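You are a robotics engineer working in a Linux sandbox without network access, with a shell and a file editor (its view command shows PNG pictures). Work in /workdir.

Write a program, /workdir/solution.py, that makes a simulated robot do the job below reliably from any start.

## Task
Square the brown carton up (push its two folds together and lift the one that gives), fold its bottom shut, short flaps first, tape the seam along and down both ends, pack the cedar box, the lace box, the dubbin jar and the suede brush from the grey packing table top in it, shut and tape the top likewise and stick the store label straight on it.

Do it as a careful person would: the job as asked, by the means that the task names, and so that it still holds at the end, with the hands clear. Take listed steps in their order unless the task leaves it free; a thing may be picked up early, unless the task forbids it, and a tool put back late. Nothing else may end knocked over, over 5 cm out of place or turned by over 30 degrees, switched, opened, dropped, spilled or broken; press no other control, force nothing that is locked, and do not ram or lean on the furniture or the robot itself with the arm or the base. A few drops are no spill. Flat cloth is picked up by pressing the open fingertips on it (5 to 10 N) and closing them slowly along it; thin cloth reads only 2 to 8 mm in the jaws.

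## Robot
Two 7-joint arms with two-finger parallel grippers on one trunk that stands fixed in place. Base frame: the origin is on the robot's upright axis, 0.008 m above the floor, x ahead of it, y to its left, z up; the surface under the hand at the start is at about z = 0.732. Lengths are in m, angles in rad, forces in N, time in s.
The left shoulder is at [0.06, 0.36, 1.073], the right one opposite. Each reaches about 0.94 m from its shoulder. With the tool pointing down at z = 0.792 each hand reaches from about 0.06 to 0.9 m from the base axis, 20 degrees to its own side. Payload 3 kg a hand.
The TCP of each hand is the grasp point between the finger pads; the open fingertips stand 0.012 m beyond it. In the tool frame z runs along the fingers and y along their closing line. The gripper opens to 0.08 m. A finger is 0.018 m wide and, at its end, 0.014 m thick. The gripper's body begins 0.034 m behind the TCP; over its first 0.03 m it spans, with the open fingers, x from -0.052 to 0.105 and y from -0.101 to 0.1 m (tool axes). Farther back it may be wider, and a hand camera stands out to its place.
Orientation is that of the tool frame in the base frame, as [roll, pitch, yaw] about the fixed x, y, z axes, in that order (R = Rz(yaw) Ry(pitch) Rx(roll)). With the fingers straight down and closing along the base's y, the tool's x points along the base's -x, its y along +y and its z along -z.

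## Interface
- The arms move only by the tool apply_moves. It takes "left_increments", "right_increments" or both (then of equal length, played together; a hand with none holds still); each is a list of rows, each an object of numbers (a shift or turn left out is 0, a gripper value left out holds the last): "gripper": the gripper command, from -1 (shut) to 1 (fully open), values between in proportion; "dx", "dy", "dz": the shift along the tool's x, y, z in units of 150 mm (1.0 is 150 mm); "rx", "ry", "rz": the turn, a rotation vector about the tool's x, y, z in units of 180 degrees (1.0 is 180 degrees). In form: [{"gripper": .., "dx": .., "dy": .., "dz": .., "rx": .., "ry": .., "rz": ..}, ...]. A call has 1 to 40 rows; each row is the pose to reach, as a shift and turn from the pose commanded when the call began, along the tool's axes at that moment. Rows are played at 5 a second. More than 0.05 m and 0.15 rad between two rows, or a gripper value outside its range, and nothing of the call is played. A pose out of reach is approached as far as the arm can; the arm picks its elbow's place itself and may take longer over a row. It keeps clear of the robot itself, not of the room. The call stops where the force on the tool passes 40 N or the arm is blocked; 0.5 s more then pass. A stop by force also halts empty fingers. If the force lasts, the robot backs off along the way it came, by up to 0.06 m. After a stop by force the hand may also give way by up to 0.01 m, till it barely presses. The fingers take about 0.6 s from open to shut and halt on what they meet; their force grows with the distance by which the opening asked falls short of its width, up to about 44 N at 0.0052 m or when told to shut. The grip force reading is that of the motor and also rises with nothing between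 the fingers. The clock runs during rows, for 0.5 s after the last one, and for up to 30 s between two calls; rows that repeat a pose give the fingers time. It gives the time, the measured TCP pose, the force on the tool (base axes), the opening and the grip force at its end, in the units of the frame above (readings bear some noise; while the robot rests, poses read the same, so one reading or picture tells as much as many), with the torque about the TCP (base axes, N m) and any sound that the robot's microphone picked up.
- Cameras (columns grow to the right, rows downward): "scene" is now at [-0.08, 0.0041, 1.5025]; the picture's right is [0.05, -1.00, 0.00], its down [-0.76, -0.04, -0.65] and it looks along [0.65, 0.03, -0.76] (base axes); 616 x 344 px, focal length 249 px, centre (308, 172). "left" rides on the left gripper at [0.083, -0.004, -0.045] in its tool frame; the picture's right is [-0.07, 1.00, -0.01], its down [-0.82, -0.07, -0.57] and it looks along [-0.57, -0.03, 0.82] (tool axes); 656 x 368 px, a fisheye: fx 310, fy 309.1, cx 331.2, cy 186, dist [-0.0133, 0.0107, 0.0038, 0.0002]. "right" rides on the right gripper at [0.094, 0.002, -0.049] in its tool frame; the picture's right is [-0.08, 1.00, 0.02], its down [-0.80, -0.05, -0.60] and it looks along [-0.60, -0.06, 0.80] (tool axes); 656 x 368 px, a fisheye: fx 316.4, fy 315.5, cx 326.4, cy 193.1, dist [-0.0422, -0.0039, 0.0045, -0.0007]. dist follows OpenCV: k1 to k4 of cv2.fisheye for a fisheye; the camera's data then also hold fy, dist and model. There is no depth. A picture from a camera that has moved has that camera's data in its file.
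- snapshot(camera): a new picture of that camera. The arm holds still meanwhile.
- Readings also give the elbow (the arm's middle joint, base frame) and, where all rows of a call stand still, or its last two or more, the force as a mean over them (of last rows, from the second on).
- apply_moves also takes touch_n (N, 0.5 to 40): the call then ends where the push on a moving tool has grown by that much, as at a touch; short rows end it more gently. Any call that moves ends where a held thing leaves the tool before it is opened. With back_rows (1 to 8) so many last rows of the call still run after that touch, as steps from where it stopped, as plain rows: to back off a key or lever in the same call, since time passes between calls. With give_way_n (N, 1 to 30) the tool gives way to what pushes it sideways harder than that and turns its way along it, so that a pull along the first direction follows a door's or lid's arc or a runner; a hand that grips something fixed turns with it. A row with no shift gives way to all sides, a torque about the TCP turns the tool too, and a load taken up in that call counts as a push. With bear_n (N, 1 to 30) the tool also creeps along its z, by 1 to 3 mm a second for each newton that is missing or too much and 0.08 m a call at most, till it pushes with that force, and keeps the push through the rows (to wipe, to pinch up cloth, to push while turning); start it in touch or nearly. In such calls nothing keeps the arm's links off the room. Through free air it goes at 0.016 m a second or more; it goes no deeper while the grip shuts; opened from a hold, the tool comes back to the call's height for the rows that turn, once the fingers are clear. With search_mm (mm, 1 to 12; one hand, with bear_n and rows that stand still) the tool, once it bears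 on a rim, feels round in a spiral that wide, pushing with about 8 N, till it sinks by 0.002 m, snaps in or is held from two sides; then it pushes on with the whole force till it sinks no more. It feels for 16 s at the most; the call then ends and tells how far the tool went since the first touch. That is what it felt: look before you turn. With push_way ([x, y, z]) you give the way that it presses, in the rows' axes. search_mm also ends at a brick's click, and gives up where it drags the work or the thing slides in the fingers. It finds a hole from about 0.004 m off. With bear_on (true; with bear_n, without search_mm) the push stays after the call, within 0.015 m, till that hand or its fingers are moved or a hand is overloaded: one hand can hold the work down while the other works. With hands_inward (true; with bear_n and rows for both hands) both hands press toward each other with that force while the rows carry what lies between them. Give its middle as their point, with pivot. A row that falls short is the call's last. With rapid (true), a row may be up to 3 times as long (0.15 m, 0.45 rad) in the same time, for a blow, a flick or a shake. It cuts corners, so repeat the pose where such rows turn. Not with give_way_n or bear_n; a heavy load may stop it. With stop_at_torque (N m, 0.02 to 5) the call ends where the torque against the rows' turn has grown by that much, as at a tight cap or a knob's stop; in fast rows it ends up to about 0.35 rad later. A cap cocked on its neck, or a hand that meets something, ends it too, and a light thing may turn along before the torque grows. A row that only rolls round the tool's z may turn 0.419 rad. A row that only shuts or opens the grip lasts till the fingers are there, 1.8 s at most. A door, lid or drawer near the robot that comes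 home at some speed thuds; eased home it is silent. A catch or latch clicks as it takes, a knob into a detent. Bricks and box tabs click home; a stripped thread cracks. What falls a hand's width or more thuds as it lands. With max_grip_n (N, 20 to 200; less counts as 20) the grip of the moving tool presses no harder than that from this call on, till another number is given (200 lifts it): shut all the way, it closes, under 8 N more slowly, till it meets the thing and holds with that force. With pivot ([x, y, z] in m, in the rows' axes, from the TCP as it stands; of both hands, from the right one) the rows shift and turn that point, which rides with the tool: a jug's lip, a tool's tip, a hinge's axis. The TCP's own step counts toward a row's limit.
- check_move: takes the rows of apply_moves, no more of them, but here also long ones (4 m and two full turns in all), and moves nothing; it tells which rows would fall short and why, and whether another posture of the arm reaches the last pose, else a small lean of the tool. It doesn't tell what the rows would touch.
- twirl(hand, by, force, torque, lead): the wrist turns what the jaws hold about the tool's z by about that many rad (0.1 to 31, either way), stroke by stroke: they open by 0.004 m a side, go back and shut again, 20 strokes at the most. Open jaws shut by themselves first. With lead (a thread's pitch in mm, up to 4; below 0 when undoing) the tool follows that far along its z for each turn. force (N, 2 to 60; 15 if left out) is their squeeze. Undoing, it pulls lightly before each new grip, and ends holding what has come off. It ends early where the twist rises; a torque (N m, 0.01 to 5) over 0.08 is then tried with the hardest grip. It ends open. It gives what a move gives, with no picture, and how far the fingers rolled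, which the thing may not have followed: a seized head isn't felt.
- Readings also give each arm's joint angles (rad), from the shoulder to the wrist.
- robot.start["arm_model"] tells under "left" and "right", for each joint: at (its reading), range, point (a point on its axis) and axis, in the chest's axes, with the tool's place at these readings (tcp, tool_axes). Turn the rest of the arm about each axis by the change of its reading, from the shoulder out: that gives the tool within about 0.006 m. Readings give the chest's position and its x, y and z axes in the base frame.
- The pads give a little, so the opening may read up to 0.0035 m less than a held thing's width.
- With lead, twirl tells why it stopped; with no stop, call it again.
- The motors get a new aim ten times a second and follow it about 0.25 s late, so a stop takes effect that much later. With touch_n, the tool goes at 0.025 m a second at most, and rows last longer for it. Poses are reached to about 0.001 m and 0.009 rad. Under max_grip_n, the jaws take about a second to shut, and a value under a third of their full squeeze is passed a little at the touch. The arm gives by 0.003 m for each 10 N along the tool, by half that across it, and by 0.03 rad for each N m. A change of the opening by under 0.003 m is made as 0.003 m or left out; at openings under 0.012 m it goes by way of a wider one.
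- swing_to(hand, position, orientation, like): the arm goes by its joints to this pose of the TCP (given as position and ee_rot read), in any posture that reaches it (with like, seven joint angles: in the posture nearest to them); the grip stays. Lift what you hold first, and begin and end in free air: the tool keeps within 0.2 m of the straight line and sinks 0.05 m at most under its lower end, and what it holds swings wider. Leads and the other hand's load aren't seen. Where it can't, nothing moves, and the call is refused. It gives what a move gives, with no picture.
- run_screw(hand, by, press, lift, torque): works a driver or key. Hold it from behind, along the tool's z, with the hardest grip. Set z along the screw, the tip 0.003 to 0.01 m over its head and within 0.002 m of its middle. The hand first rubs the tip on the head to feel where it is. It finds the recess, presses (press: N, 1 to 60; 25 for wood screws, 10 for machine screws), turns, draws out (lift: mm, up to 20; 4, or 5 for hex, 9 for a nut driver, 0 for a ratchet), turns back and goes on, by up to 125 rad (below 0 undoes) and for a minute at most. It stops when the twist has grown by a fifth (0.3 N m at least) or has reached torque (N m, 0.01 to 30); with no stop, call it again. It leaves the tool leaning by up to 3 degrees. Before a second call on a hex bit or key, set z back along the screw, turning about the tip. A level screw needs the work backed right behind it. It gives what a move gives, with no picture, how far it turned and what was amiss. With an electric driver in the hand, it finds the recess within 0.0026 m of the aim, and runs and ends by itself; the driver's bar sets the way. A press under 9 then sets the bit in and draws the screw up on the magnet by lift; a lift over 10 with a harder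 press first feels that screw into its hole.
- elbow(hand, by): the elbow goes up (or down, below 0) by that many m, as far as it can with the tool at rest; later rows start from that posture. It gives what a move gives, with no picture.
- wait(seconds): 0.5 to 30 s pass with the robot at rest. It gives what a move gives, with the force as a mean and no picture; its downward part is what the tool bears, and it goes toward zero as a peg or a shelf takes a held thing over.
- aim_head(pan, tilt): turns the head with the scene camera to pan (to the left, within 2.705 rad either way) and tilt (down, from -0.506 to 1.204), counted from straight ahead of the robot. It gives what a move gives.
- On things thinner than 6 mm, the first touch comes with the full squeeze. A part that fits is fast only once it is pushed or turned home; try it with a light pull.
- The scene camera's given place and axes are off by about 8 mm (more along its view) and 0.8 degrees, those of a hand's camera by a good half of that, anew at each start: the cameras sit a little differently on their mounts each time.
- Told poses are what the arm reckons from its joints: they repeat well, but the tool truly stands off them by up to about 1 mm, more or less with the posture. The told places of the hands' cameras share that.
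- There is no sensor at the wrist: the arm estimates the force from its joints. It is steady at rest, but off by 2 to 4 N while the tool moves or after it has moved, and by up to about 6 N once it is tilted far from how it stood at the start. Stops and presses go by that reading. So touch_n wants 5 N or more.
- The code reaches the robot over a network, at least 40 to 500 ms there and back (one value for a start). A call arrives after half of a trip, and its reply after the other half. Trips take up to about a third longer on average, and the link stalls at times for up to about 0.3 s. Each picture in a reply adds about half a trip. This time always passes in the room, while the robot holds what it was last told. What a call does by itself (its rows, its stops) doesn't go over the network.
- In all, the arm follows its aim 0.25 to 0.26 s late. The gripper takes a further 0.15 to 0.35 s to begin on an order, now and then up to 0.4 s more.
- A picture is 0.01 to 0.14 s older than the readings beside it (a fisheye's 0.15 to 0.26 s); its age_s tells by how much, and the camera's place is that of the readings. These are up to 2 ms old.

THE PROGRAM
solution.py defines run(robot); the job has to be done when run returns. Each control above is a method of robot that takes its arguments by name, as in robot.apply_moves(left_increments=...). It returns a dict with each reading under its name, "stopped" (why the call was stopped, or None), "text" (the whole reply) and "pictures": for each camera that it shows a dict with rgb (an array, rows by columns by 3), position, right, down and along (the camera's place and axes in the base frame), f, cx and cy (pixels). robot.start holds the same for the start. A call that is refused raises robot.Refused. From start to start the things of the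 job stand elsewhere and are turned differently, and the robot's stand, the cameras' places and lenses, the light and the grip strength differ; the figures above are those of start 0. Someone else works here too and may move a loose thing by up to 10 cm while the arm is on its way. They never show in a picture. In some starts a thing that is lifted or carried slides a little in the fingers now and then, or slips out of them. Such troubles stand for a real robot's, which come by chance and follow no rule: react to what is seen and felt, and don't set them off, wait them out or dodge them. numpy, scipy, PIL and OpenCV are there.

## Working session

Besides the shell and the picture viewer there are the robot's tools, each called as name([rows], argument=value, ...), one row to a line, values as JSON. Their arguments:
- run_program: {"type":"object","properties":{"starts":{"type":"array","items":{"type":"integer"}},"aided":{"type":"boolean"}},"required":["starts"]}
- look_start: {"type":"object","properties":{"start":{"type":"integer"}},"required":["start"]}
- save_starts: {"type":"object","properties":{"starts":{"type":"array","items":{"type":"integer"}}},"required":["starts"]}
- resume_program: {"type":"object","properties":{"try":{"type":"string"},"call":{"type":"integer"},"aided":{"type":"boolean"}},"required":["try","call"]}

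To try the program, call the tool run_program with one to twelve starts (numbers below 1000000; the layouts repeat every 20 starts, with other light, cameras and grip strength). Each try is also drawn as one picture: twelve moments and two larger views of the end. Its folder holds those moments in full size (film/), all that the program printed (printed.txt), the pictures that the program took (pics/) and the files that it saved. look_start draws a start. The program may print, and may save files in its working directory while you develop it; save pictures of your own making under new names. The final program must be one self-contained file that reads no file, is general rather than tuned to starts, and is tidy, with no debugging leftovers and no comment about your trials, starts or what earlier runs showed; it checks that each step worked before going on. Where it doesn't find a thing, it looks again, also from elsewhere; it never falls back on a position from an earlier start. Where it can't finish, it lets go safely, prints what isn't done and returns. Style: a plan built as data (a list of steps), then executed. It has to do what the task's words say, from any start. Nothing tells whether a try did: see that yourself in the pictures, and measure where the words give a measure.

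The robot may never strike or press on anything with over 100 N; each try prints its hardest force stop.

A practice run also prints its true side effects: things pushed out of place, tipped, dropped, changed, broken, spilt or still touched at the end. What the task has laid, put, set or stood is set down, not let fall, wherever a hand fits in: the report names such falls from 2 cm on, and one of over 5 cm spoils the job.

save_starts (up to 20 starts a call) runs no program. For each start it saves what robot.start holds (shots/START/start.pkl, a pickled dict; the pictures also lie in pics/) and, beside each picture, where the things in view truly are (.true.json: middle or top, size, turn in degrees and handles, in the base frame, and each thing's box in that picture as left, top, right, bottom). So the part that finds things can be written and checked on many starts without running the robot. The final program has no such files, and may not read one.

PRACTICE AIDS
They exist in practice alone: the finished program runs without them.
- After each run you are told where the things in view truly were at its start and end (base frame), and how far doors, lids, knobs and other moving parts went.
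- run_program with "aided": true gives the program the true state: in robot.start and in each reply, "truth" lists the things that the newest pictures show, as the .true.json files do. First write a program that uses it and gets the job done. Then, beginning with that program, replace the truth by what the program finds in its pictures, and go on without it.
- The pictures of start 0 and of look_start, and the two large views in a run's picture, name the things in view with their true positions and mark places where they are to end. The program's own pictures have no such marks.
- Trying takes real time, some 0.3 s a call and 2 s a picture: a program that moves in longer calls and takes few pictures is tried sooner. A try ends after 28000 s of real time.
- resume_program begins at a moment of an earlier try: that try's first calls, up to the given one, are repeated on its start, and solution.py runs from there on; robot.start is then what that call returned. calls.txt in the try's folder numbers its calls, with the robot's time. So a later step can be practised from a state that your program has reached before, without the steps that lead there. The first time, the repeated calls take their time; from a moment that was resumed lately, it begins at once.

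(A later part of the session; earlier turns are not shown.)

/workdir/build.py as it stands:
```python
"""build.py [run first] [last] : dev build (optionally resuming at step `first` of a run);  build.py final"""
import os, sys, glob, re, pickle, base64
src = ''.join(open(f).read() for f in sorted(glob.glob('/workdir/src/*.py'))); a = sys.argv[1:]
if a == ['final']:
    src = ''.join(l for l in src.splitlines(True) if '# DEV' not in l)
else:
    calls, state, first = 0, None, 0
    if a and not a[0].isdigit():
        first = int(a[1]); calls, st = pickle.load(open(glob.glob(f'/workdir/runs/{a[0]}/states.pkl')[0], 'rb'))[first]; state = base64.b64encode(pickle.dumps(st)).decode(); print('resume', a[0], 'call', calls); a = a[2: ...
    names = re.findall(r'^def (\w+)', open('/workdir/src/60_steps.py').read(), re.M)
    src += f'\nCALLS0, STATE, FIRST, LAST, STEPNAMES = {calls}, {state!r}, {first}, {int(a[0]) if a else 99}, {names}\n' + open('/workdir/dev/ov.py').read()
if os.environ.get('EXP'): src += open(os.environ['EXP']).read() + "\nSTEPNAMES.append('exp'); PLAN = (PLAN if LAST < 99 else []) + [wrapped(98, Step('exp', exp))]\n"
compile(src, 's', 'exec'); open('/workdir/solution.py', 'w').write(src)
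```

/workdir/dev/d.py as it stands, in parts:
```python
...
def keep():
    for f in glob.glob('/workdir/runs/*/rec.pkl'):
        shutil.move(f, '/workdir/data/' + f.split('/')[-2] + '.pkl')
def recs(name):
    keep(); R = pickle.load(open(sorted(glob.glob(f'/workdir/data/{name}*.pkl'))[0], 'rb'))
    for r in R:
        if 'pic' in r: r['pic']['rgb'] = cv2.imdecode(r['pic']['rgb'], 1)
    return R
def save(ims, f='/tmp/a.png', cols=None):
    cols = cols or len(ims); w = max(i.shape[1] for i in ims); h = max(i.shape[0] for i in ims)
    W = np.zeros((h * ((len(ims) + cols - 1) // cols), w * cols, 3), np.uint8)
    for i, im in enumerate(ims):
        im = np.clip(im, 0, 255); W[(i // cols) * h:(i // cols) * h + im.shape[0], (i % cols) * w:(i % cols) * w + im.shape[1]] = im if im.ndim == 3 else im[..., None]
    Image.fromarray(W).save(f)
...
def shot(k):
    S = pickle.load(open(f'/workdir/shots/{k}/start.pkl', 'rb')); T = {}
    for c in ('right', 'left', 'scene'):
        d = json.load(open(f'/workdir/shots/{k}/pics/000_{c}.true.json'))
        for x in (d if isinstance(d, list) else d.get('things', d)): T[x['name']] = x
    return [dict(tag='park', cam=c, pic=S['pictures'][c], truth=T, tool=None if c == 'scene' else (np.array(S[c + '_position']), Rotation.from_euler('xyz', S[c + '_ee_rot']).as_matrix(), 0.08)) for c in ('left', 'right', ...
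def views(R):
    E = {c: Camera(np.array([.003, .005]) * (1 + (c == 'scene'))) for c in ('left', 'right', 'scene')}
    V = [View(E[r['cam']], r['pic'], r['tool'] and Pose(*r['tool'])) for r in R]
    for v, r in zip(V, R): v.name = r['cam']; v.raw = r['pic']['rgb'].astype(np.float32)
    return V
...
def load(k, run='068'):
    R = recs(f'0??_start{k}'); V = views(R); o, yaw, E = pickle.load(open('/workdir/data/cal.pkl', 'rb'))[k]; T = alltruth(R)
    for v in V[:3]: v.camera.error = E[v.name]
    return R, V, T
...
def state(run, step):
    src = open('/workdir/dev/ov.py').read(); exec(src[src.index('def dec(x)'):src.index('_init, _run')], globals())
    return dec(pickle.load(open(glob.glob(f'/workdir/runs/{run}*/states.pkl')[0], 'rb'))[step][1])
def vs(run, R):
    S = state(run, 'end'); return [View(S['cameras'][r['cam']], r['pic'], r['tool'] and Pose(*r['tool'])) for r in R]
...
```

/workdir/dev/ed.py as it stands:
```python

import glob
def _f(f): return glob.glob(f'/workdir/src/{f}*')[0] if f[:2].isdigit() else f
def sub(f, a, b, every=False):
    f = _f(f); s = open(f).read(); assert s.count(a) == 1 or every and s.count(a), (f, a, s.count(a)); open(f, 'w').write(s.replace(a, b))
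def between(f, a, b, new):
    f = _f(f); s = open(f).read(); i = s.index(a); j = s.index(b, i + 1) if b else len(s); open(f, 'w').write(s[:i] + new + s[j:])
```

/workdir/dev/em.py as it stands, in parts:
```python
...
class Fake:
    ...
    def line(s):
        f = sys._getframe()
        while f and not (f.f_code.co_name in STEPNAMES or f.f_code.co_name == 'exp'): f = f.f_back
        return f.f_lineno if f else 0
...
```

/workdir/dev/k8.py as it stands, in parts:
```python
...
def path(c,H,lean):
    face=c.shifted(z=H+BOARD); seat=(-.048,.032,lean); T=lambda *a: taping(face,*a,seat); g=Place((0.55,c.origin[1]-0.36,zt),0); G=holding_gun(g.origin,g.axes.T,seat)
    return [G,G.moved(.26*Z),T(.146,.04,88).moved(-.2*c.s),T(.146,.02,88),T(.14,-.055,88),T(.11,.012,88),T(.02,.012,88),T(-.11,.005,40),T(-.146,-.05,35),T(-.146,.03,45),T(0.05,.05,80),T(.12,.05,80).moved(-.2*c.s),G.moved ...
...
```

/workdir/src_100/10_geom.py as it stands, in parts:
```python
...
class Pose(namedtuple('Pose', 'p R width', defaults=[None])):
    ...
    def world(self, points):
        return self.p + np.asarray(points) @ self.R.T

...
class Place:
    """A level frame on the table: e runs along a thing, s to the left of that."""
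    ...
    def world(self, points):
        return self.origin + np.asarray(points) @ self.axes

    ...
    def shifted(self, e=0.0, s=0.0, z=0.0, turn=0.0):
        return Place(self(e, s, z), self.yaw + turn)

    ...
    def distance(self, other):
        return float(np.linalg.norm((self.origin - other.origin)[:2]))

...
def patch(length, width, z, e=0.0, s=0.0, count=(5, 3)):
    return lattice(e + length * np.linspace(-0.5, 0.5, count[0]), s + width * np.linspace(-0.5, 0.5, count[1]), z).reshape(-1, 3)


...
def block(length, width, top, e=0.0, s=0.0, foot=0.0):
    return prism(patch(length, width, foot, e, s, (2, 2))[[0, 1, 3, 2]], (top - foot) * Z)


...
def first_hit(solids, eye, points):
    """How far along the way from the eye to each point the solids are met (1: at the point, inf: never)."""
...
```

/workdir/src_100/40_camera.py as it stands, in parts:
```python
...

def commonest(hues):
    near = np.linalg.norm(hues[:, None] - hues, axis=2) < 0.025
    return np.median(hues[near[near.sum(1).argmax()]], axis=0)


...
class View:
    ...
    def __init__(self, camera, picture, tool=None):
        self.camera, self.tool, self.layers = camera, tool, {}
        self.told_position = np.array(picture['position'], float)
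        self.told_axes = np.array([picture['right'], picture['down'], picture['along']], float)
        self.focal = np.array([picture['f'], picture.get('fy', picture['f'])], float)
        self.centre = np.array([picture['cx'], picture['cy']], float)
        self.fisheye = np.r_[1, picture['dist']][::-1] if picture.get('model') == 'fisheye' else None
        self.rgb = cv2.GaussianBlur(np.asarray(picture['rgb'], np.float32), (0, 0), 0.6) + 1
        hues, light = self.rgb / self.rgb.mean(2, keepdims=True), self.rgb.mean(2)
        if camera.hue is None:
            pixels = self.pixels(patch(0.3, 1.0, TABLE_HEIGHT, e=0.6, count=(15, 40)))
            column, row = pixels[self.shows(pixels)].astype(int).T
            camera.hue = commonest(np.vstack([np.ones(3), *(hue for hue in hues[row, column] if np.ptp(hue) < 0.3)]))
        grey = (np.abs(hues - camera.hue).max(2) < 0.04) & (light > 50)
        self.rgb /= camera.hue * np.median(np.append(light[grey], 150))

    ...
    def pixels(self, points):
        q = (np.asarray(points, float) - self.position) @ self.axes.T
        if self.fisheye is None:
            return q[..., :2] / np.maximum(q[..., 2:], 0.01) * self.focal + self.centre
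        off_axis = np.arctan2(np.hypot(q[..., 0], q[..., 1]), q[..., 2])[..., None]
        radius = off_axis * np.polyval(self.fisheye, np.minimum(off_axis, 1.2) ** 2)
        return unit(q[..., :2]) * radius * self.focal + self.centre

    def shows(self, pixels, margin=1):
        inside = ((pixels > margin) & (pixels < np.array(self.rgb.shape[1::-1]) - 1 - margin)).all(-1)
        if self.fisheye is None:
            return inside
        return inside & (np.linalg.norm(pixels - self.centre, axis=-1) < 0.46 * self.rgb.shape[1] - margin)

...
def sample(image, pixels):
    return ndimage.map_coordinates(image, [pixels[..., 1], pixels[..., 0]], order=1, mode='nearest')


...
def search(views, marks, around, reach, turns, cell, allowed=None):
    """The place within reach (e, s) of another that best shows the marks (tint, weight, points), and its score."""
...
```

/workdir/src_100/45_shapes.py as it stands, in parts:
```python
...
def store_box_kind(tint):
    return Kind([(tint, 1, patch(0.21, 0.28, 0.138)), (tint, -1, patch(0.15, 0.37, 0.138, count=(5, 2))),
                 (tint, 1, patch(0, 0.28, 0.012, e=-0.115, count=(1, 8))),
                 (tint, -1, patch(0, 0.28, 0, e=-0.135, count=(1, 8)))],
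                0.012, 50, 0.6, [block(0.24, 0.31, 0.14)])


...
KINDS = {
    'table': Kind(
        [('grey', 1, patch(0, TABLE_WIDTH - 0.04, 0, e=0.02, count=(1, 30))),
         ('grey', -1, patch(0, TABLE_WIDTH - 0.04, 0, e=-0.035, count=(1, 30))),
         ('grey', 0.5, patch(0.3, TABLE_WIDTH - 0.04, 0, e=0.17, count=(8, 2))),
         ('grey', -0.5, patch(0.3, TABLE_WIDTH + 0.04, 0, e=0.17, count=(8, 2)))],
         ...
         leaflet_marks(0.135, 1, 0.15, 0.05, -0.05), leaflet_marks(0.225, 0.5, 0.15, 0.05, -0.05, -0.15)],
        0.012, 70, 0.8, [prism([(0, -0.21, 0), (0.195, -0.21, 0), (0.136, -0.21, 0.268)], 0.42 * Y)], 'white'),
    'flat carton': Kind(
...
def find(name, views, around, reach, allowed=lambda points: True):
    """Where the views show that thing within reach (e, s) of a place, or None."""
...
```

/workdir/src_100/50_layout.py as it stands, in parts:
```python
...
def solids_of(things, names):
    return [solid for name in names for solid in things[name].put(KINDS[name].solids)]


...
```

save_starts(starts=[1060,1061,1062,1063,1064,1065,1066,1067,1068,1069,1070,1071,1072,1073,1074,1075,1076,1077,1078,1079])

```text
shots/1060: start.pkl, pics/000_scene.true.json, pics/000_right.true.json, pics/000_left.true.json
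shots/1061: start.pkl, pics/000_scene.true.json, pics/000_right.true.json, pics/000_left.true.json
shots/1062: start.pkl, pics/000_scene.true.json, pics/000_right.true.json, pics/000_left.true.json
shots/1063: start.pkl, pics/000_scene.true.json, pics/000_right.true.json, pics/000_left.true.json
shots/1064: start.pkl, pics/000_scene.true.json, pics/000_right.true.json, pics/000_left.true.json
shots/1065: start.pkl, pics/000_scene.true.json, pics/000_right.true.json, pics/000_left.true.json
shots/1066: start.pkl, pics/000_scene.true.json, pics/000_right.true.json, pics/000_left.true.json
shots/1067: start.pkl, pics/000_scene.true.json, pics/000_right.true.json, pics/000_left.true.json
shots/1068: start.pkl, pics/000_scene.true.json, pics/000_right.true.json, pics/000_left.true.json
shots/1069: start.pkl, pics/000_scene.true.json, pics/000_right.true.json, pics/000_left.true.json
shots/1070: start.pkl, pics/000_scene.true.json, pics/000_right.true.json, pics/000_left.true.json
shots/1071: start.pkl, pics/000_scene.true.json, pics/000_right.true.json, pics/000_left.true.json
shots/1072: start.pkl, pics/000_scene.true.json, pics/000_right.true.json, pics/000_left.true.json
shots/1073: start.pkl, pics/000_scene.true.json, pics/000_right.true.json, pics/000_left.true.json
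shots/1074: start.pkl, pics/000_scene.true.json, pics/000_right.true.json, pics/000_left.true.json
shots/1075: start.pkl, pics/000_scene.true.json, pics/000_right.true.json, pics/000_left.true.json
shots/1076: start.pkl, pics/000_scene.true.json, pics/000_right.true.json, pics/000_left.true.json
shots/1077: start.pkl, pics/000_scene.true.json, pics/000_right.true.json, pics/000_left.true.json
shots/1078: start.pkl, pics/000_scene.true.json, pics/000_right.true.json, pics/000_left.true.json
shots/1079: start.pkl, pics/000_scene.true.json, pics/000_right.true.json, pics/000_left.true.json
```

save_starts(starts=[1080,1081,1082,1083,1084,1085,1086,1087,1088,1089,1090,1091,1092,1093,1094,1095,1096,1097,1098,1099])

```text
shots/1080: start.pkl, pics/000_scene.true.json, pics/000_right.true.json, pics/000_left.true.json
shots/1081: start.pkl, pics/000_scene.true.json, pics/000_right.true.json, pics/000_left.true.json
shots/1082: start.pkl, pics/000_scene.true.json, pics/000_right.true.json, pics/000_left.true.json
shots/1083: start.pkl, pics/000_scene.true.json, pics/000_right.true.json, pics/000_left.true.json
shots/1084: start.pkl, pics/000_scene.true.json, pics/000_right.true.json, pics/000_left.true.json
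shots/1085: start.pkl, pics/000_scene.true.json, pics/000_right.true.json, pics/000_left.true.json
shots/1086: start.pkl, pics/000_scene.true.json, pics/000_right.true.json, pics/000_left.true.json
shots/1087: start.pkl, pics/000_scene.true.json, pics/000_right.true.json, pics/000_left.true.json
shots/1088: start.pkl, pics/000_scene.true.json, pics/000_right.true.json, pics/000_left.true.json
shots/1089: start.pkl, pics/000_scene.true.json, pics/000_right.true.json, pics/000_left.true.json
shots/1090: start.pkl, pics/000_scene.true.json, pics/000_right.true.json, pics/000_left.true.json
shots/1091: start.pkl, pics/000_scene.true.json, pics/000_right.true.json, pics/000_left.true.json
shots/1092: start.pkl, pics/000_scene.true.json, pics/000_right.true.json, pics/000_left.true.json
shots/1093: start.pkl, pics/000_scene.true.json, pics/000_right.true.json, pics/000_left.true.json
shots/1094: start.pkl, pics/000_scene.true.json, pics/000_right.true.json, pics/000_left.true.json
shots/1095: start.pkl, pics/000_scene.true.json, pics/000_right.true.json, pics/000_left.true.json
shots/1096: start.pkl, pics/000_scene.true.json, pics/000_right.true.json, pics/000_left.true.json
shots/1097: start.pkl, pics/000_scene.true.json, pics/000_right.true.json, pics/000_left.true.json
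shots/1098: start.pkl, pics/000_scene.true.json, pics/000_right.true.json, pics/000_left.true.json
shots/1099: start.pkl, pics/000_scene.true.json, pics/000_right.true.json, pics/000_left.true.json
```

save_starts(starts=[1100,1101,1102,1103,1104,1105,1106,1107,1108,1109,1110,1111,1112,1113,1114,1115,1116,1117,1118,1119])

```text
shots/1100: start.pkl, pics/000_scene.true.json, pics/000_right.true.json, pics/000_left.true.json
shots/1101: start.pkl, pics/000_scene.true.json, pics/000_right.true.json, pics/000_left.true.json
shots/1102: start.pkl, pics/000_scene.true.json, pics/000_right.true.json, pics/000_left.true.json
shots/1103: start.pkl, pics/000_scene.true.json, pics/000_right.true.json, pics/000_left.true.json
shots/1104: start.pkl, pics/000_scene.true.json, pics/000_right.true.json, pics/000_left.true.json
shots/1105: start.pkl, pics/000_scene.true.json, pics/000_right.true.json, pics/000_left.true.json
shots/1106: start.pkl, pics/000_scene.true.json, pics/000_right.true.json, pics/000_left.true.json
shots/1107: start.pkl, pics/000_scene.true.json, pics/000_right.true.json, pics/000_left.true.json
shots/1108: start.pkl, pics/000_scene.true.json, pics/000_right.true.json, pics/000_left.true.json
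shots/1109: start.pkl, pics/000_scene.true.json, pics/000_right.true.json, pics/000_left.true.json
shots/1110: start.pkl, pics/000_scene.true.json, pics/000_right.true.json, pics/000_left.true.json
shots/1111: start.pkl, pics/000_scene.true.json, pics/000_right.true.json, pics/000_left.true.json
shots/1112: start.pkl, pics/000_scene.true.json, pics/000_right.true.json, pics/000_left.true.json
shots/1113: start.pkl, pics/000_scene.true.json, pics/000_right.true.json, pics/000_left.true.json
shots/1114: start.pkl, pics/000_scene.true.json, pics/000_right.true.json, pics/000_left.true.json
shots/1115: start.pkl, pics/000_scene.true.json, pics/000_right.true.json, pics/000_left.true.json
shots/1116: start.pkl, pics/000_scene.true.json, pics/000_right.true.json, pics/000_left.true.json
shots/1117: start.pkl, pics/000_scene.true.json, pics/000_right.true.json, pics/000_left.true.json
shots/1118: start.pkl, pics/000_scene.true.json, pics/000_right.true.json, pics/000_left.true.json
shots/1119: start.pkl, pics/000_scene.true.json, pics/000_right.true.json, pics/000_left.true.json
```

save_starts(starts=[1120,1121,1122,1123,1124,1125,1126,1127,1128,1129,1130,1131,1132,1133,1134,1135,1136,1137,1138,1139])

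```text
shots/1120: start.pkl, pics/000_scene.true.json, pics/000_right.true.json, pics/000_left.true.json
shots/1121: start.pkl, pics/000_scene.true.json, pics/000_right.true.json, pics/000_left.true.json
shots/1122: start.pkl, pics/000_scene.true.json, pics/000_right.true.json, pics/000_left.true.json
shots/1123: start.pkl, pics/000_scene.true.json, pics/000_right.true.json, pics/000_left.true.json
shots/1124: start.pkl, pics/000_scene.true.json, pics/000_right.true.json, pics/000_left.true.json
shots/1125: start.pkl, pics/000_scene.true.json, pics/000_right.true.json, pics/000_left.true.json
shots/1126: start.pkl, pics/000_scene.true.json, pics/000_right.true.json, pics/000_left.true.json
shots/1127: start.pkl, pics/000_scene.true.json, pics/000_right.true.json, pics/000_left.true.json
shots/1128: start.pkl, pics/000_scene.true.json, pics/000_right.true.json, pics/000_left.true.json
shots/1129: start.pkl, pics/000_scene.true.json, pics/000_right.true.json, pics/000_left.true.json
shots/1130: start.pkl, pics/000_scene.true.json, pics/000_right.true.json, pics/000_left.true.json
shots/1131: start.pkl, pics/000_scene.true.json, pics/000_right.true.json, pics/000_left.true.json
shots/1132: start.pkl, pics/000_scene.true.json, pics/000_right.true.json, pics/000_left.true.json
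shots/1133: start.pkl, pics/000_scene.true.json, pics/000_right.true.json, pics/000_left.true.json
shots/1134: start.pkl, pics/000_scene.true.json, pics/000_right.true.json, pics/000_left.true.json
shots/1135: start.pkl, pics/000_scene.true.json, pics/000_right.true.json, pics/000_left.true.json
shots/1136: start.pkl, pics/000_scene.true.json, pics/000_right.true.json, pics/000_left.true.json
shots/1137: start.pkl, pics/000_scene.true.json, pics/000_right.true.json, pics/000_left.true.json
shots/1138: start.pkl, pics/000_scene.true.json, pics/000_right.true.json, pics/000_left.true.json
shots/1139: start.pkl, pics/000_scene.true.json, pics/000_right.true.json, pics/000_left.true.json
```

save_starts(starts=[1140,1141,1142,1143,1144,1145,1146,1147,1148,1149,1150,1151,1152,1153,1154,1155,1156,1157,1158,1159])

```text
shots/1140: start.pkl, pics/000_scene.true.json, pics/000_right.true.json, pics/000_left.true.json
shots/1141: start.pkl, pics/000_scene.true.json, pics/000_right.true.json, pics/000_left.true.json
shots/1142: start.pkl, pics/000_scene.true.json, pics/000_right.true.json, pics/000_left.true.json
shots/1143: start.pkl, pics/000_scene.true.json, pics/000_right.true.json, pics/000_left.true.json
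shots/1144: start.pkl, pics/000_scene.true.json, pics/000_right.true.json, pics/000_left.true.json
shots/1145: start.pkl, pics/000_scene.true.json, pics/000_right.true.json, pics/000_left.true.json
shots/1146: start.pkl, pics/000_scene.true.json, pics/000_right.true.json, pics/000_left.true.json
shots/1147: start.pkl, pics/000_scene.true.json, pics/000_right.true.json, pics/000_left.true.json
shots/1148: start.pkl, pics/000_scene.true.json, pics/000_right.true.json, pics/000_left.true.json
shots/1149: start.pkl, pics/000_scene.true.json, pics/000_right.true.json, pics/000_left.true.json
shots/1150: start.pkl, pics/000_scene.true.json, pics/000_right.true.json, pics/000_left.true.json
shots/1151: start.pkl, pics/000_scene.true.json, pics/000_right.true.json, pics/000_left.true.json
shots/1152: start.pkl, pics/000_scene.true.json, pics/000_right.true.json, pics/000_left.true.json
shots/1153: start.pkl, pics/000_scene.true.json, pics/000_right.true.json, pics/000_left.true.json
shots/1154: start.pkl, pics/000_scene.true.json, pics/000_right.true.json, pics/000_left.true.json
shots/1155: start.pkl, pics/000_scene.true.json, pics/000_right.true.json, pics/000_left.true.json
shots/1156: start.pkl, pics/000_scene.true.json, pics/000_right.true.json, pics/000_left.true.json
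shots/1157: start.pkl, pics/000_scene.true.json, pics/000_right.true.json, pics/000_left.true.json
shots/1158: start.pkl, pics/000_scene.true.json, pics/000_right.true.json, pics/000_left.true.json
shots/1159: start.pkl, pics/000_scene.true.json, pics/000_right.true.json, pics/000_left.true.json
```

save_starts(starts=[1160,1161,1162,1163,1164,1165,1166,1167,1168,1169,1170,1171,1172,1173,1174,1175,1176,1177,1178,1179])

```text
shots/1160: start.pkl, pics/000_scene.true.json, pics/000_right.true.json, pics/000_left.true.json
shots/1161: start.pkl, pics/000_scene.true.json, pics/000_right.true.json, pics/000_left.true.json
shots/1162: start.pkl, pics/000_scene.true.json, pics/000_right.true.json, pics/000_left.true.json
shots/1163: start.pkl, pics/000_scene.true.json, pics/000_right.true.json, pics/000_left.true.json
shots/1164: start.pkl, pics/000_scene.true.json, pics/000_right.true.json, pics/000_left.true.json
shots/1165: start.pkl, pics/000_scene.true.json, pics/000_right.true.json, pics/000_left.true.json
shots/1166: start.pkl, pics/000_scene.true.json, pics/000_right.true.json, pics/000_left.true.json
shots/1167: start.pkl, pics/000_scene.true.json, pics/000_right.true.json, pics/000_left.true.json
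shots/1168: start.pkl, pics/000_scene.true.json, pics/000_right.true.json, pics/000_left.true.json
shots/1169: start.pkl, pics/000_scene.true.json, pics/000_right.true.json, pics/000_left.true.json
shots/1170: start.pkl, pics/000_scene.true.json, pics/000_right.true.json, pics/000_left.true.json
shots/1171: start.pkl, pics/000_scene.true.json, pics/000_right.true.json, pics/000_left.true.json
shots/1172: start.pkl, pics/000_scene.true.json, pics/000_right.true.json, pics/000_left.true.json
shots/1173: start.pkl, pics/000_scene.true.json, pics/000_right.true.json, pics/000_left.true.json
shots/1174: start.pkl, pics/000_scene.true.json, pics/000_right.true.json, pics/000_left.true.json
shots/1175: start.pkl, pics/000_scene.true.json, pics/000_right.true.json, pics/000_left.true.json
shots/1176: start.pkl, pics/000_scene.true.json, pics/000_right.true.json, pics/000_left.true.json
shots/1177: start.pkl, pics/000_scene.true.json, pics/000_right.true.json, pics/000_left.true.json
shots/1178: start.pkl, pics/000_scene.true.json, pics/000_right.true.json, pics/000_left.true.json
shots/1179: start.pkl, pics/000_scene.true.json, pics/000_right.true.json, pics/000_left.true.json
```

save_starts(starts=[1180,1181,1182,1183,1184,1185,1186,1187,1188,1189,1190,1191,1192,1193,1194,1195,1196,1197,1198,1199])

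```text
shots/1180: start.pkl, pics/000_scene.true.json, pics/000_right.true.json, pics/000_left.true.json
shots/1181: start.pkl, pics/000_scene.true.json, pics/000_right.true.json, pics/000_left.true.json
shots/1182: start.pkl, pics/000_scene.true.json, pics/000_right.true.json, pics/000_left.true.json
shots/1183: start.pkl, pics/000_scene.true.json, pics/000_right.true.json, pics/000_left.true.json
shots/1184: start.pkl, pics/000_scene.true.json, pics/000_right.true.json, pics/000_left.true.json
shots/1185: start.pkl, pics/000_scene.true.json, pics/000_right.true.json, pics/000_left.true.json
shots/1186: start.pkl, pics/000_scene.true.json, pics/000_right.true.json, pics/000_left.true.json
shots/1187: start.pkl, pics/000_scene.true.json, pics/000_right.true.json, pics/000_left.true.json
shots/1188: start.pkl, pics/000_scene.true.json, pics/000_right.true.json, pics/000_left.true.json
shots/1189: start.pkl, pics/000_scene.true.json, pics/000_right.true.json, pics/000_left.true.json
shots/1190: start.pkl, pics/000_scene.true.json, pics/000_right.true.json, pics/000_left.true.json
shots/1191: start.pkl, pics/000_scene.true.json, pics/000_right.true.json, pics/000_left.true.json
shots/1192: start.pkl, pics/000_scene.true.json, pics/000_right.true.json, pics/000_left.true.json
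shots/1193: start.pkl, pics/000_scene.true.json, pics/000_right.true.json, pics/000_left.true.json
shots/1194: start.pkl, pics/000_scene.true.json, pics/000_right.true.json, pics/000_left.true.json
shots/1195: start.pkl, pics/000_scene.true.json, pics/000_right.true.json, pics/000_left.true.json
shots/1196: start.pkl, pics/000_scene.true.json, pics/000_right.true.json, pics/000_left.true.json
shots/1197: start.pkl, pics/000_scene.true.json, pics/000_right.true.json, pics/000_left.true.json
shots/1198: start.pkl, pics/000_scene.true.json, pics/000_right.true.json, pics/000_left.true.json
shots/1199: start.pkl, pics/000_scene.true.json, pics/000_right.true.json, pics/000_left.true.json
```

```bash
cd /workdir && cat > dev/cs.py <<'E'
"""colour statistics over saved starts"""
exec(open('/workdir/dev/d.py').read())
def layout(k):
    for f in sorted(glob.glob('/workdir/runs/*/states.pkl'))[::-1]:
        run=f.split('/')[-2]
        if int(run.split('start')[1])%20==k and int(run[:3])>=94:
            try: return state(run,1)
            except Exception: pass
L={k:layout(k) for k in range(20)}
def places(k,T):
    z=T['red tape gun']['foot_top_z'][0] if 'red tape gun' in T else T['cedar box']['foot_top_z'][0]
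    P={**L[k%20]['things'],'flat carton':L[k%20]['carton'].place}
    return {n:Place([*p.origin[:2],z],p.yaw) for n,p in P.items()}
if __name__=='__main__':
  out={}
  for k in range(1000,1200):
    R=shot(k); V=views(R); P=places(k,R[0]['truth']); o=out[k]={}
    for n,p in P.items():
        kind=KINDS[n]; best=None
        for v in V:
            if not v.shows(v.pixels(p.world(kind.marks[0][2]))).mean()>0.8: continue
            q,s=search([v],kind.marks,p,[4*kind.cell]*2,[-4,0,4],kind.cell/2)
            cols=[]
            for tint,wt,pts in kind.marks:
                px=v.pixels(q.world(pts)); c=np.median([sample(ch,px) for ch in cv2.split(v.rgb)],axis=1); l=c.mean()+0.02
                cols.append(((c[0]-c[1])/l,(c[1]-c[2])/l,l))
            o.setdefault(n,[]).append((v.name,s,cols))
  pickle.dump(out,open('/tmp/cs.pkl','wb'))
E
time python3 dev/cs.py; cat > /tmp/p.py <<'E'
import pickle,numpy as np,cv2
out=pickle.load(open('/tmp/cs.pkl','rb'))
im=np.full((1000,1200,3),255,np.uint8); f=lambda u,w:(int(450+u*400),int(550-w*400))
for t in np.arange(-1.2,2,0.2):
    cv2.line(im,f(t,-2),f(t,2),(220,)*3 if abs(t)>.01 else (100,)*3); cv2.line(im,f(-2,t),f(2,t),(220,)*3 if abs(t)>.01 else (100,)*3)
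    cv2.putText(im,f'{t:.1f}',f(t,-1.08),0,.4,(0,0,0)); cv2.putText(im,f'{t:.1f}',f(-1.1,t),0,.4,(0,0,0))
C={('blue store box',0):(255,170,0),('green store box',0):(0,220,0),('flat carton',0):(0,90,140),('tape gun',0):(0,0,255),('tape gun',1):(0,150,255),('label',0):(0,0,0),('cedar box',0):(200,0,200),('lace box',0):(200,0,0),('dubbin jar',0):(0,100,0),('suede brush',0):(0,200,200)}
for (n,i),c in C.items():
    sc=[]
    for k,o in out.items():
        if n in o:
            v,s,cols=max(o[n],key=lambda x:x[1]); cv2.circle(im,f(*cols[i][:2]),2,c,-1); sc.append((round(s,2),k))
    sc.sort(); print(n,len(sc),sc[:7],np.median([s for s,k in sc]))
cv2.imwrite('/tmp/a.png',im)
E
python3 /tmp/p.py
```

```text
blue store box 200 [(0.18, 1038), (0.35, 1189), (0.48, 1176), (0.51, 1013), (0.51, 1126), (0.54, 1043), (0.54, 1056)] 1.46
green store box 200 [(0.0, 1158), (0.01, 1072), (0.02, 1096), (0.03, 1138), (0.12, 1032), (0.13, 1132), (0.19, 1186)] 1.435
flat carton 200 [(0.91, 1069), (0.91, 1081), (0.91, 1194), (0.93, 1009), (0.93, 1033), (0.93, 1061), (0.93, 1089)] 0.98
tape gun 200 [(2.47, 1042), (2.54, 1134), (2.55, 1018), (2.64, 1060), (2.67, 1162), (2.71, 1099), (2.71, 1193)] 2.97
tape gun 200 [(2.47, 1042), (2.54, 1134), (2.55, 1018), (2.64, 1060), (2.67, 1162), (2.71, 1099), (2.71, 1193)] 2.97
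label 200 [(2.48, 1170), (2.52, 1178), (2.54, 1008), (2.61, 1169), (2.65, 1102), (2.66, 1182), (2.67, 1044)] 3.08
cedar box 200 [(0.5, 1170), (0.6, 1120), (0.65, 1003), (0.72, 1001), (0.73, 1119), (0.75, 1099), (0.75, 1192)] 0.88
lace box 200 [(0.46, 1059), (0.47, 1099), (0.48, 1003), (0.49, 1027), (0.5, 1054), (0.5, 1067), (0.54, 1147)] 0.83
dubbin jar 200 [(0.61, 1007), (0.68, 1174), (0.69, 1014), (0.7, 1120), (0.73, 1083), (0.75, 1054), (0.76, 1064)] 0.91
suede brush 200 [(0.25, 1037), (0.44, 1117), (0.59, 1057), (0.59, 1197), (0.66, 1189), (0.7, 1137), (0.75, 1085)] 0.99
real	0m42.344s
user	0m41.491s
sys	0m0.890s
```

View /tmp/a.png

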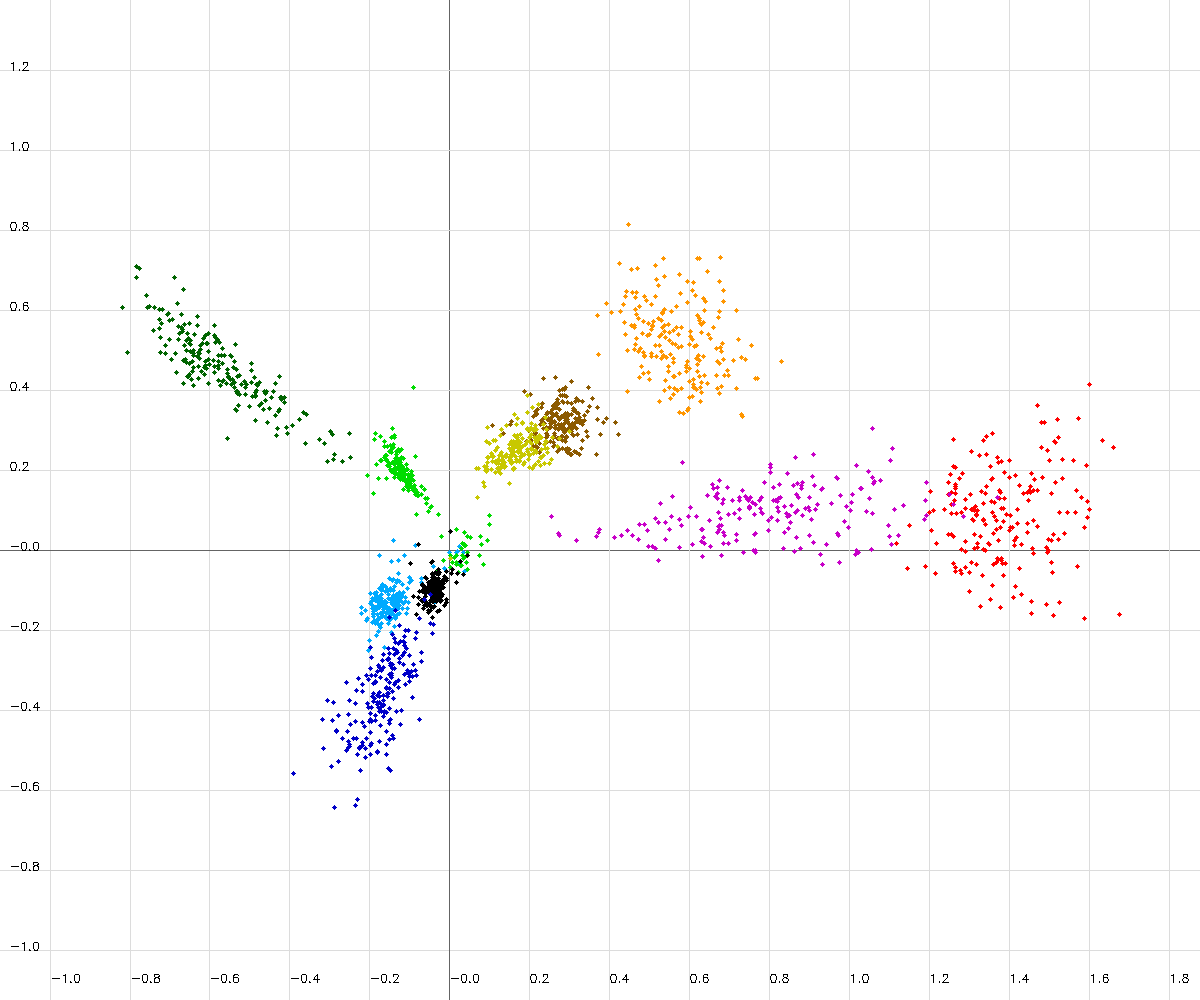

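```bash
cd /workdir && cat > /tmp/t.py <<'E'
exec(open('/workdir/dev/d.py').read())
ims=[]
for k,c in ((1038,0),(1189,0),(1176,0),(1013,0),(1126,0),(1043,0),(1158,2),(1072,2),(1096,2),(1186,2),(1037,0),(1117,0)):
    R=shot(k); im=cv2.resize(np.array(R[c]['pic']['rgb']),(400,224),interpolation=cv2.INTER_AREA); cv2.putText(im,str(k),(5,20),0,.6,(255,255,0),2); ims.append(im)
save(ims,cols=3)
E
python3 /tmp/t.py
```

```text
(no output)
```

View /tmp/a.png

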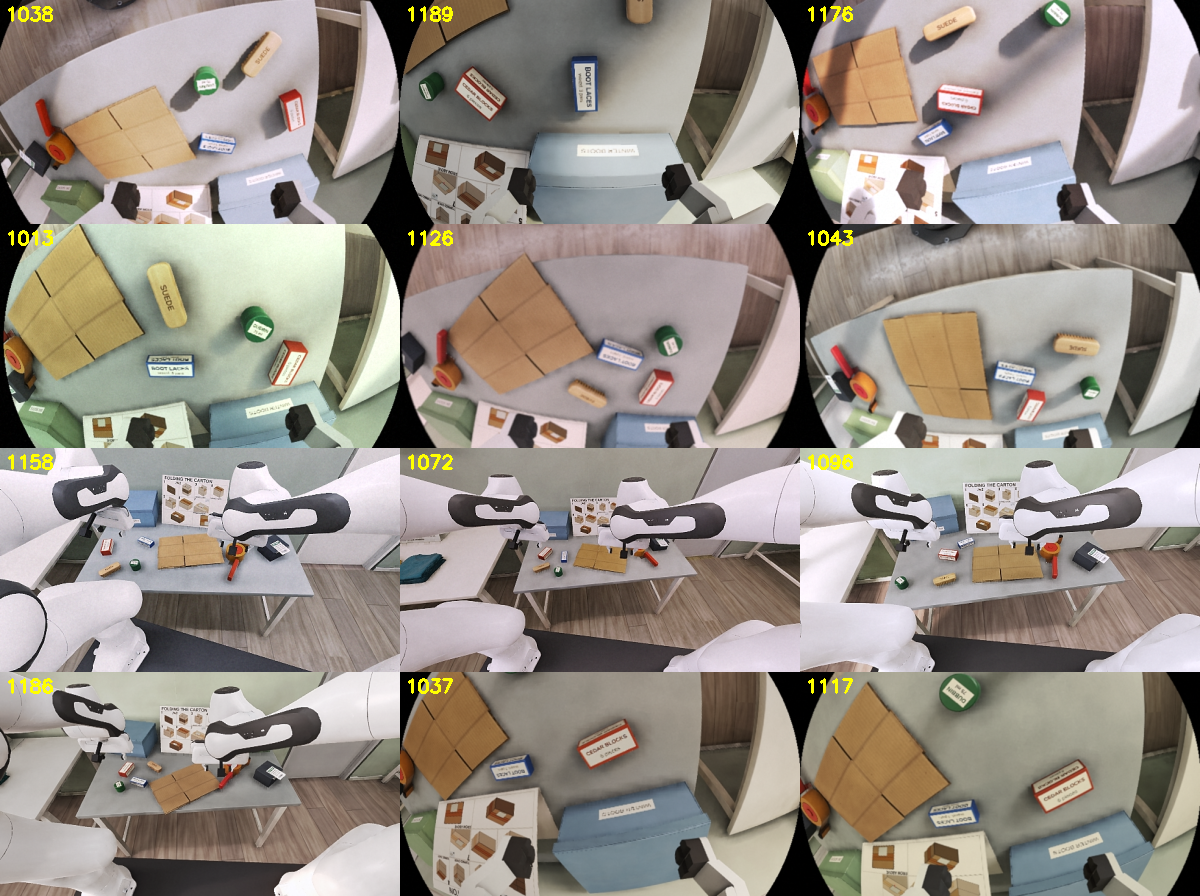

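```bash
cd /workdir && cat > /tmp/t.py <<'E'
__name__='x'; exec(open('/workdir/dev/cs.py').read()); keep()
res={}
for f in sorted(glob.glob('/workdir/data/*.pkl')):
    run=os.path.basename(f)[:-4]
    if run[:3] not in ('087','088','094','096','100'): continue
    k=int(run.split('start')[1]); R=recs(run)[:3]
    if R[0]['call']>5: continue
    try: V=vs(run,R); t=state(run,'end')['things']['table']
    except Exception: continue
    for n,ar,re_ in (('table',Place((0.4,0,t.origin[2]),0),(0.25,0.4)),('blue store box',t.shifted(.6,.4),(.2,.25)),('green store box',t.shifted(.6,-.4),(.2,.25)),('leaflet',t.shifted(.47,0),(.2,.25))):
        KINDS[n]=KINDS[n]._replace(least=0); p=find(n,V,ar,re_); q=L[k%20]['things'][n]
        res.setdefault(n,[]).append((round(p.info[0],2),round(p.info[1],2),k,round(p.distance(q)*1000)))
for n,r in res.items(): print(n,len(r),sorted(r)[:5],'agr',sorted(x[1] for x in r)[:3],'worst off',sorted(r,key=lambda x:-x[3])[:3])
E
python3 /tmp/t.py; cat > /tmp/u.py <<'E'
__name__='x'; exec(open('/workdir/dev/cs.py').read())
M={}
for k in range(1000,1200):
    R=shot(k); V=views(R); P=places(k,R[0]['truth']); m=M[k]={}
    pts=P['table'].world(patch(0.36,1.0,0,e=0.22,count=(30,80))); sol=solids_of(P,[n for n in P if n!='table'])
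    vals=[]
    for v in V[:2]:
        px=v.pixels(pts); ok=v.shows(px,20)&(first_hit(sol,v.position,pts)>1)&(px[:,1]<280); px=px[ok]
        l=sample(v.rgb.mean(2),px); g=sample(v.tint('grey'),px); raw=sample(v.raw.mean(2),px)
        n=np.median(np.abs(sample(v.raw[...,2]-cv2.GaussianBlur(v.raw[...,2],(0,0),1.5),np.rint(px))))/np.median(raw)
        vals.append((np.percentile(l,92)/np.percentile(l,5), 1-g.mean(), np.percentile(raw,90), -np.median(raw), np.ptp(v.camera.hue), n))
    m.update(zip(('range','ungrey','bright','dark','cast','noise'),np.max(vals,0)))
for key in M[1000]:
    s=sorted(M,key=lambda k:-M[k][key]); print(key,[(k,round(float(M[k][key]),2)) for k in s[:8]],'median',round(float(M[s[100]][key]),3))
E
python3 /tmp/u.py
```

```text
table 48 [(0.96, 0, 149, 0), (0.97, 0, 109, 8), (1.0, 0, 122, 13), (1.0, 0, 138, 0), (1.01, 0, 131, 11)] agr [0, 0, 0] worst off [(1.18, 0, 123, 25), (1.43, 0, 124, 25), (1.26, 0, 118, 24)]
blue store box 48 [(0.48, 0, 147, 5), (0.9, 0, 108, 5), (0.98, 0, 135, 0), (1.07, 0, 125, 4), (1.32, 0, 104, 7)] agr [0, 0, 0] worst off [(1.52, 0, 113, 10), (1.78, 0, 120, 9), (1.32, 0, 104, 7)]
green store box 48 [(1.11, 0, 113, 11), (1.11, 0, 133, 6), (1.24, 0, 118, 4), (1.24, 0, 118, 5), (1.25, 0, 123, 9)] agr [0, 0, 0] worst off [(1.6, 0, 147, 12), (1.11, 0, 113, 11), (1.71, 0, 120, 9)]
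leaflet 48 [(0.91, 0.84, 115, 2), (0.92, 0.96, 127, 0), (1.05, 0.88, 116, 2), (1.09, 0.89, 134, 0), (1.1, 0.84, 147, 3)] agr [0.65, 0.7, 0.77] worst off [(1.38, 0.84, 103, 4), (1.87, 0.93, 123, 4), (1.53, 0.83, 124, 4)]
range [(1120, 3.58), (1185, 3.44), (1049, 3.25), (1020, 3.19), (1038, 3.12), (1036, 3.11), (1081, 3.07), (1170, 3.05)] median 2.077
ungrey [(1164, 0.99), (1040, 0.42), (1128, 0.28), (1081, 0.27), (1194, 0.26), (1047, 0.26), (1141, 0.26), (1148, 0.24)] median 0.077
bright [(1021, 251.75), (1013, 225.33), (1020, 219.65), (1112, 214.99), (1085, 213.89), (1097, 210.08), (1176, 205.96), (1124, 205.61)] median 172.453
dark [(1040, -83.95), (1116, -99.01), (1017, -99.74), (1009, -103.99), (1189, -104.05), (1139, -106.68), (1194, -107.53), (1140, -109.46)] median -135.625
cast [(1148, 0.27), (1194, 0.24), (1044, 0.24), (1064, 0.23), (1196, 0.23), (1178, 0.22), (1164, 0.21), (1134, 0.21)] median 0.095
noise [(1065, 0.02), (1032, 0.02), (1129, 0.01), (1117, 0.01), (1093, 0.01), (1110, 0.01), (1096, 0.01), (1029, 0.01)] median 0.008
```

```bash
cd /workdir && cat > /tmp/t.py <<'E'
exec(open('/workdir/dev/d.py').read())
ims=[]
for k in (1164,1040,1120,1021):
  R=shot(k); print(k,[v.camera.hue.round(2) for v in views(R)])
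  for c in range(3):
    im=cv2.resize(np.array(R[c]['pic']['rgb']),(400,224),interpolation=cv2.INTER_AREA); cv2.putText(im,str(k),(5,20),0,.6,(255,255,0),2); ims.append(im)
save(ims,cols=3)
E
python3 /tmp/t.py
```

```text
1164 [array([1.06, 1.05, 0.89]), array([1.13, 0.96, 0.92]), array([1.11, 0.99, 0.9 ])]
1040 [array([0.97, 1.01, 1.02]), array([0.95, 1.02, 1.03]), array([1.05, 0.98, 0.97])]
1120 [array([1.03, 1.03, 0.94]), array([0.98, 0.97, 1.05]), array([0.96, 1.03, 1.02])]
1021 [array([0.98, 1.05, 0.98]), array([0.99, 1.03, 0.98]), array([1.  , 0.97, 1.03])]
```

View /tmp/a.png

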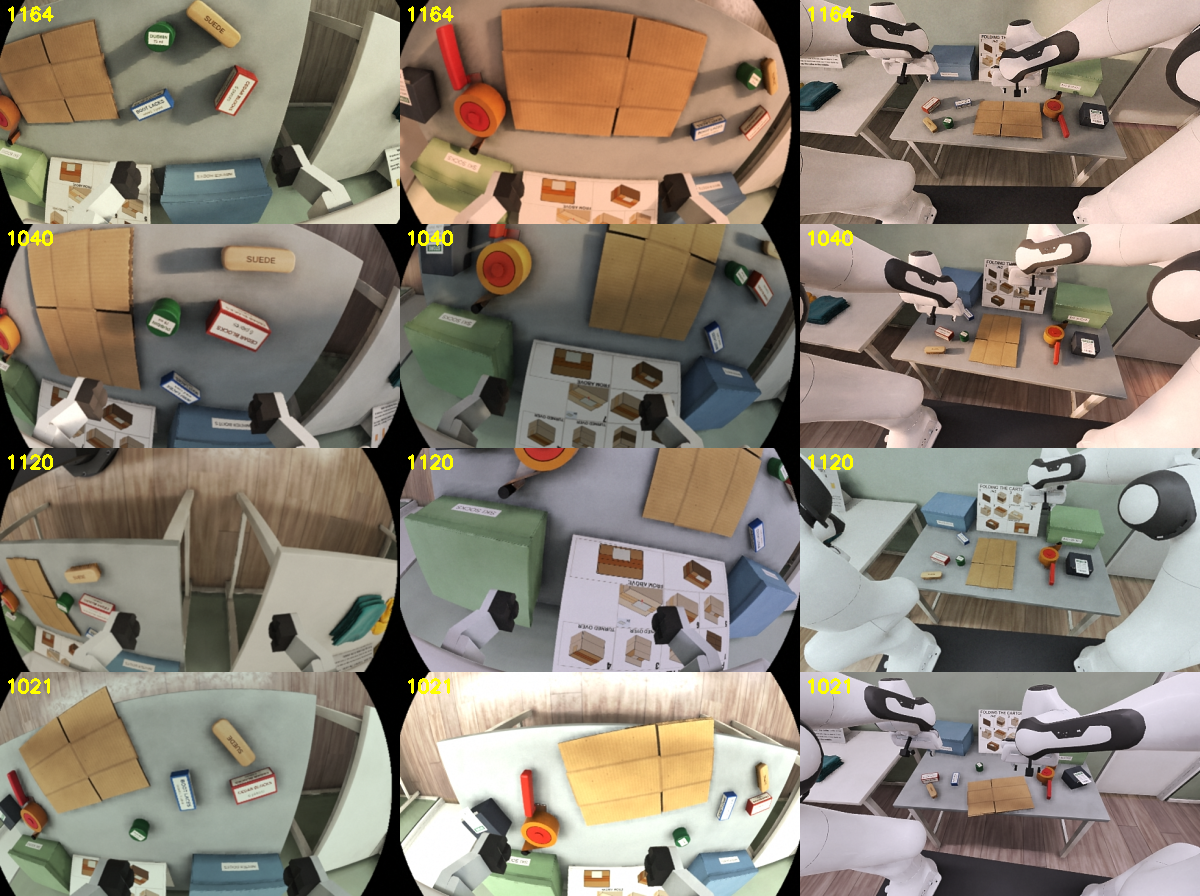

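```bash
cd /workdir && cat > /tmp/e.py <<'E'
exec(open('dev/ed.py').read())
sub('40', """def commonest(hues):
    near = np.linalg.norm(hues[:, None] - hues, axis=2) < 0.025
    return np.median(hues[near[near.sum(1).argmax()]], axis=0)
""", """def table_hue(hues):
    \"\"\"Of many hues, the one that is both common and pale.\"\"\"
    alike = np.linalg.norm(hues[:, None] - hues, axis=2) < 0.035
    return np.median(hues[alike[np.argmax(alike.sum(1) * (0.7 - np.ptp(hues, axis=1)))]], axis=0)
""")
sub('40', "commonest(np.vstack([np.ones(3), *(hue for hue in hues[row, column] if np.ptp(hue) < 0.3)]))", "table_hue(np.vstack([np.ones(3), hues[row, column]]))")
sub('45', "0.012, 50, 0.6, [block(0.24", "0.012, 50, 0.12, [block(0.24")
sub('45', "0.012, 70, 0.8, [prism", "0.012, 70, 0.35, [prism")
E
python3 /tmp/e.py; cat > /tmp/t.py <<'E'
exec(open('/workdir/dev/d.py').read()); o=[]
for f in sorted(glob.glob('/workdir/data/*.pkl')):
    run=os.path.basename(f)[:-4]
    if run[:3] not in ('087','088','094','096','100'): continue
    R=recs(run)[:3]
    if R[0]['call']>5: continue
    o.append(max(np.abs(a.camera.hue-b.camera.hue).max() for a,b in zip(views(R),vs(run,R))))
print(np.sort(o)[-6:])
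E
python3 /tmp/t.py; python3 /tmp/u.py | grep -E 'ungrey|cast'; python3 build.py
```

```text
[0.0032 0.0045 0.0052 0.0053 0.0146 0.0194]
ungrey [(1040, 0.41), (1026, 0.29), (1128, 0.28), (1047, 0.27), (1081, 0.27), (1194, 0.27), (1141, 0.26), (1148, 0.25)] median 0.077
cast [(1164, 0.42), (1148, 0.26), (1194, 0.24), (1044, 0.23), (1064, 0.23), (1196, 0.23), (1178, 0.22), (1134, 0.21)] median 0.094
```

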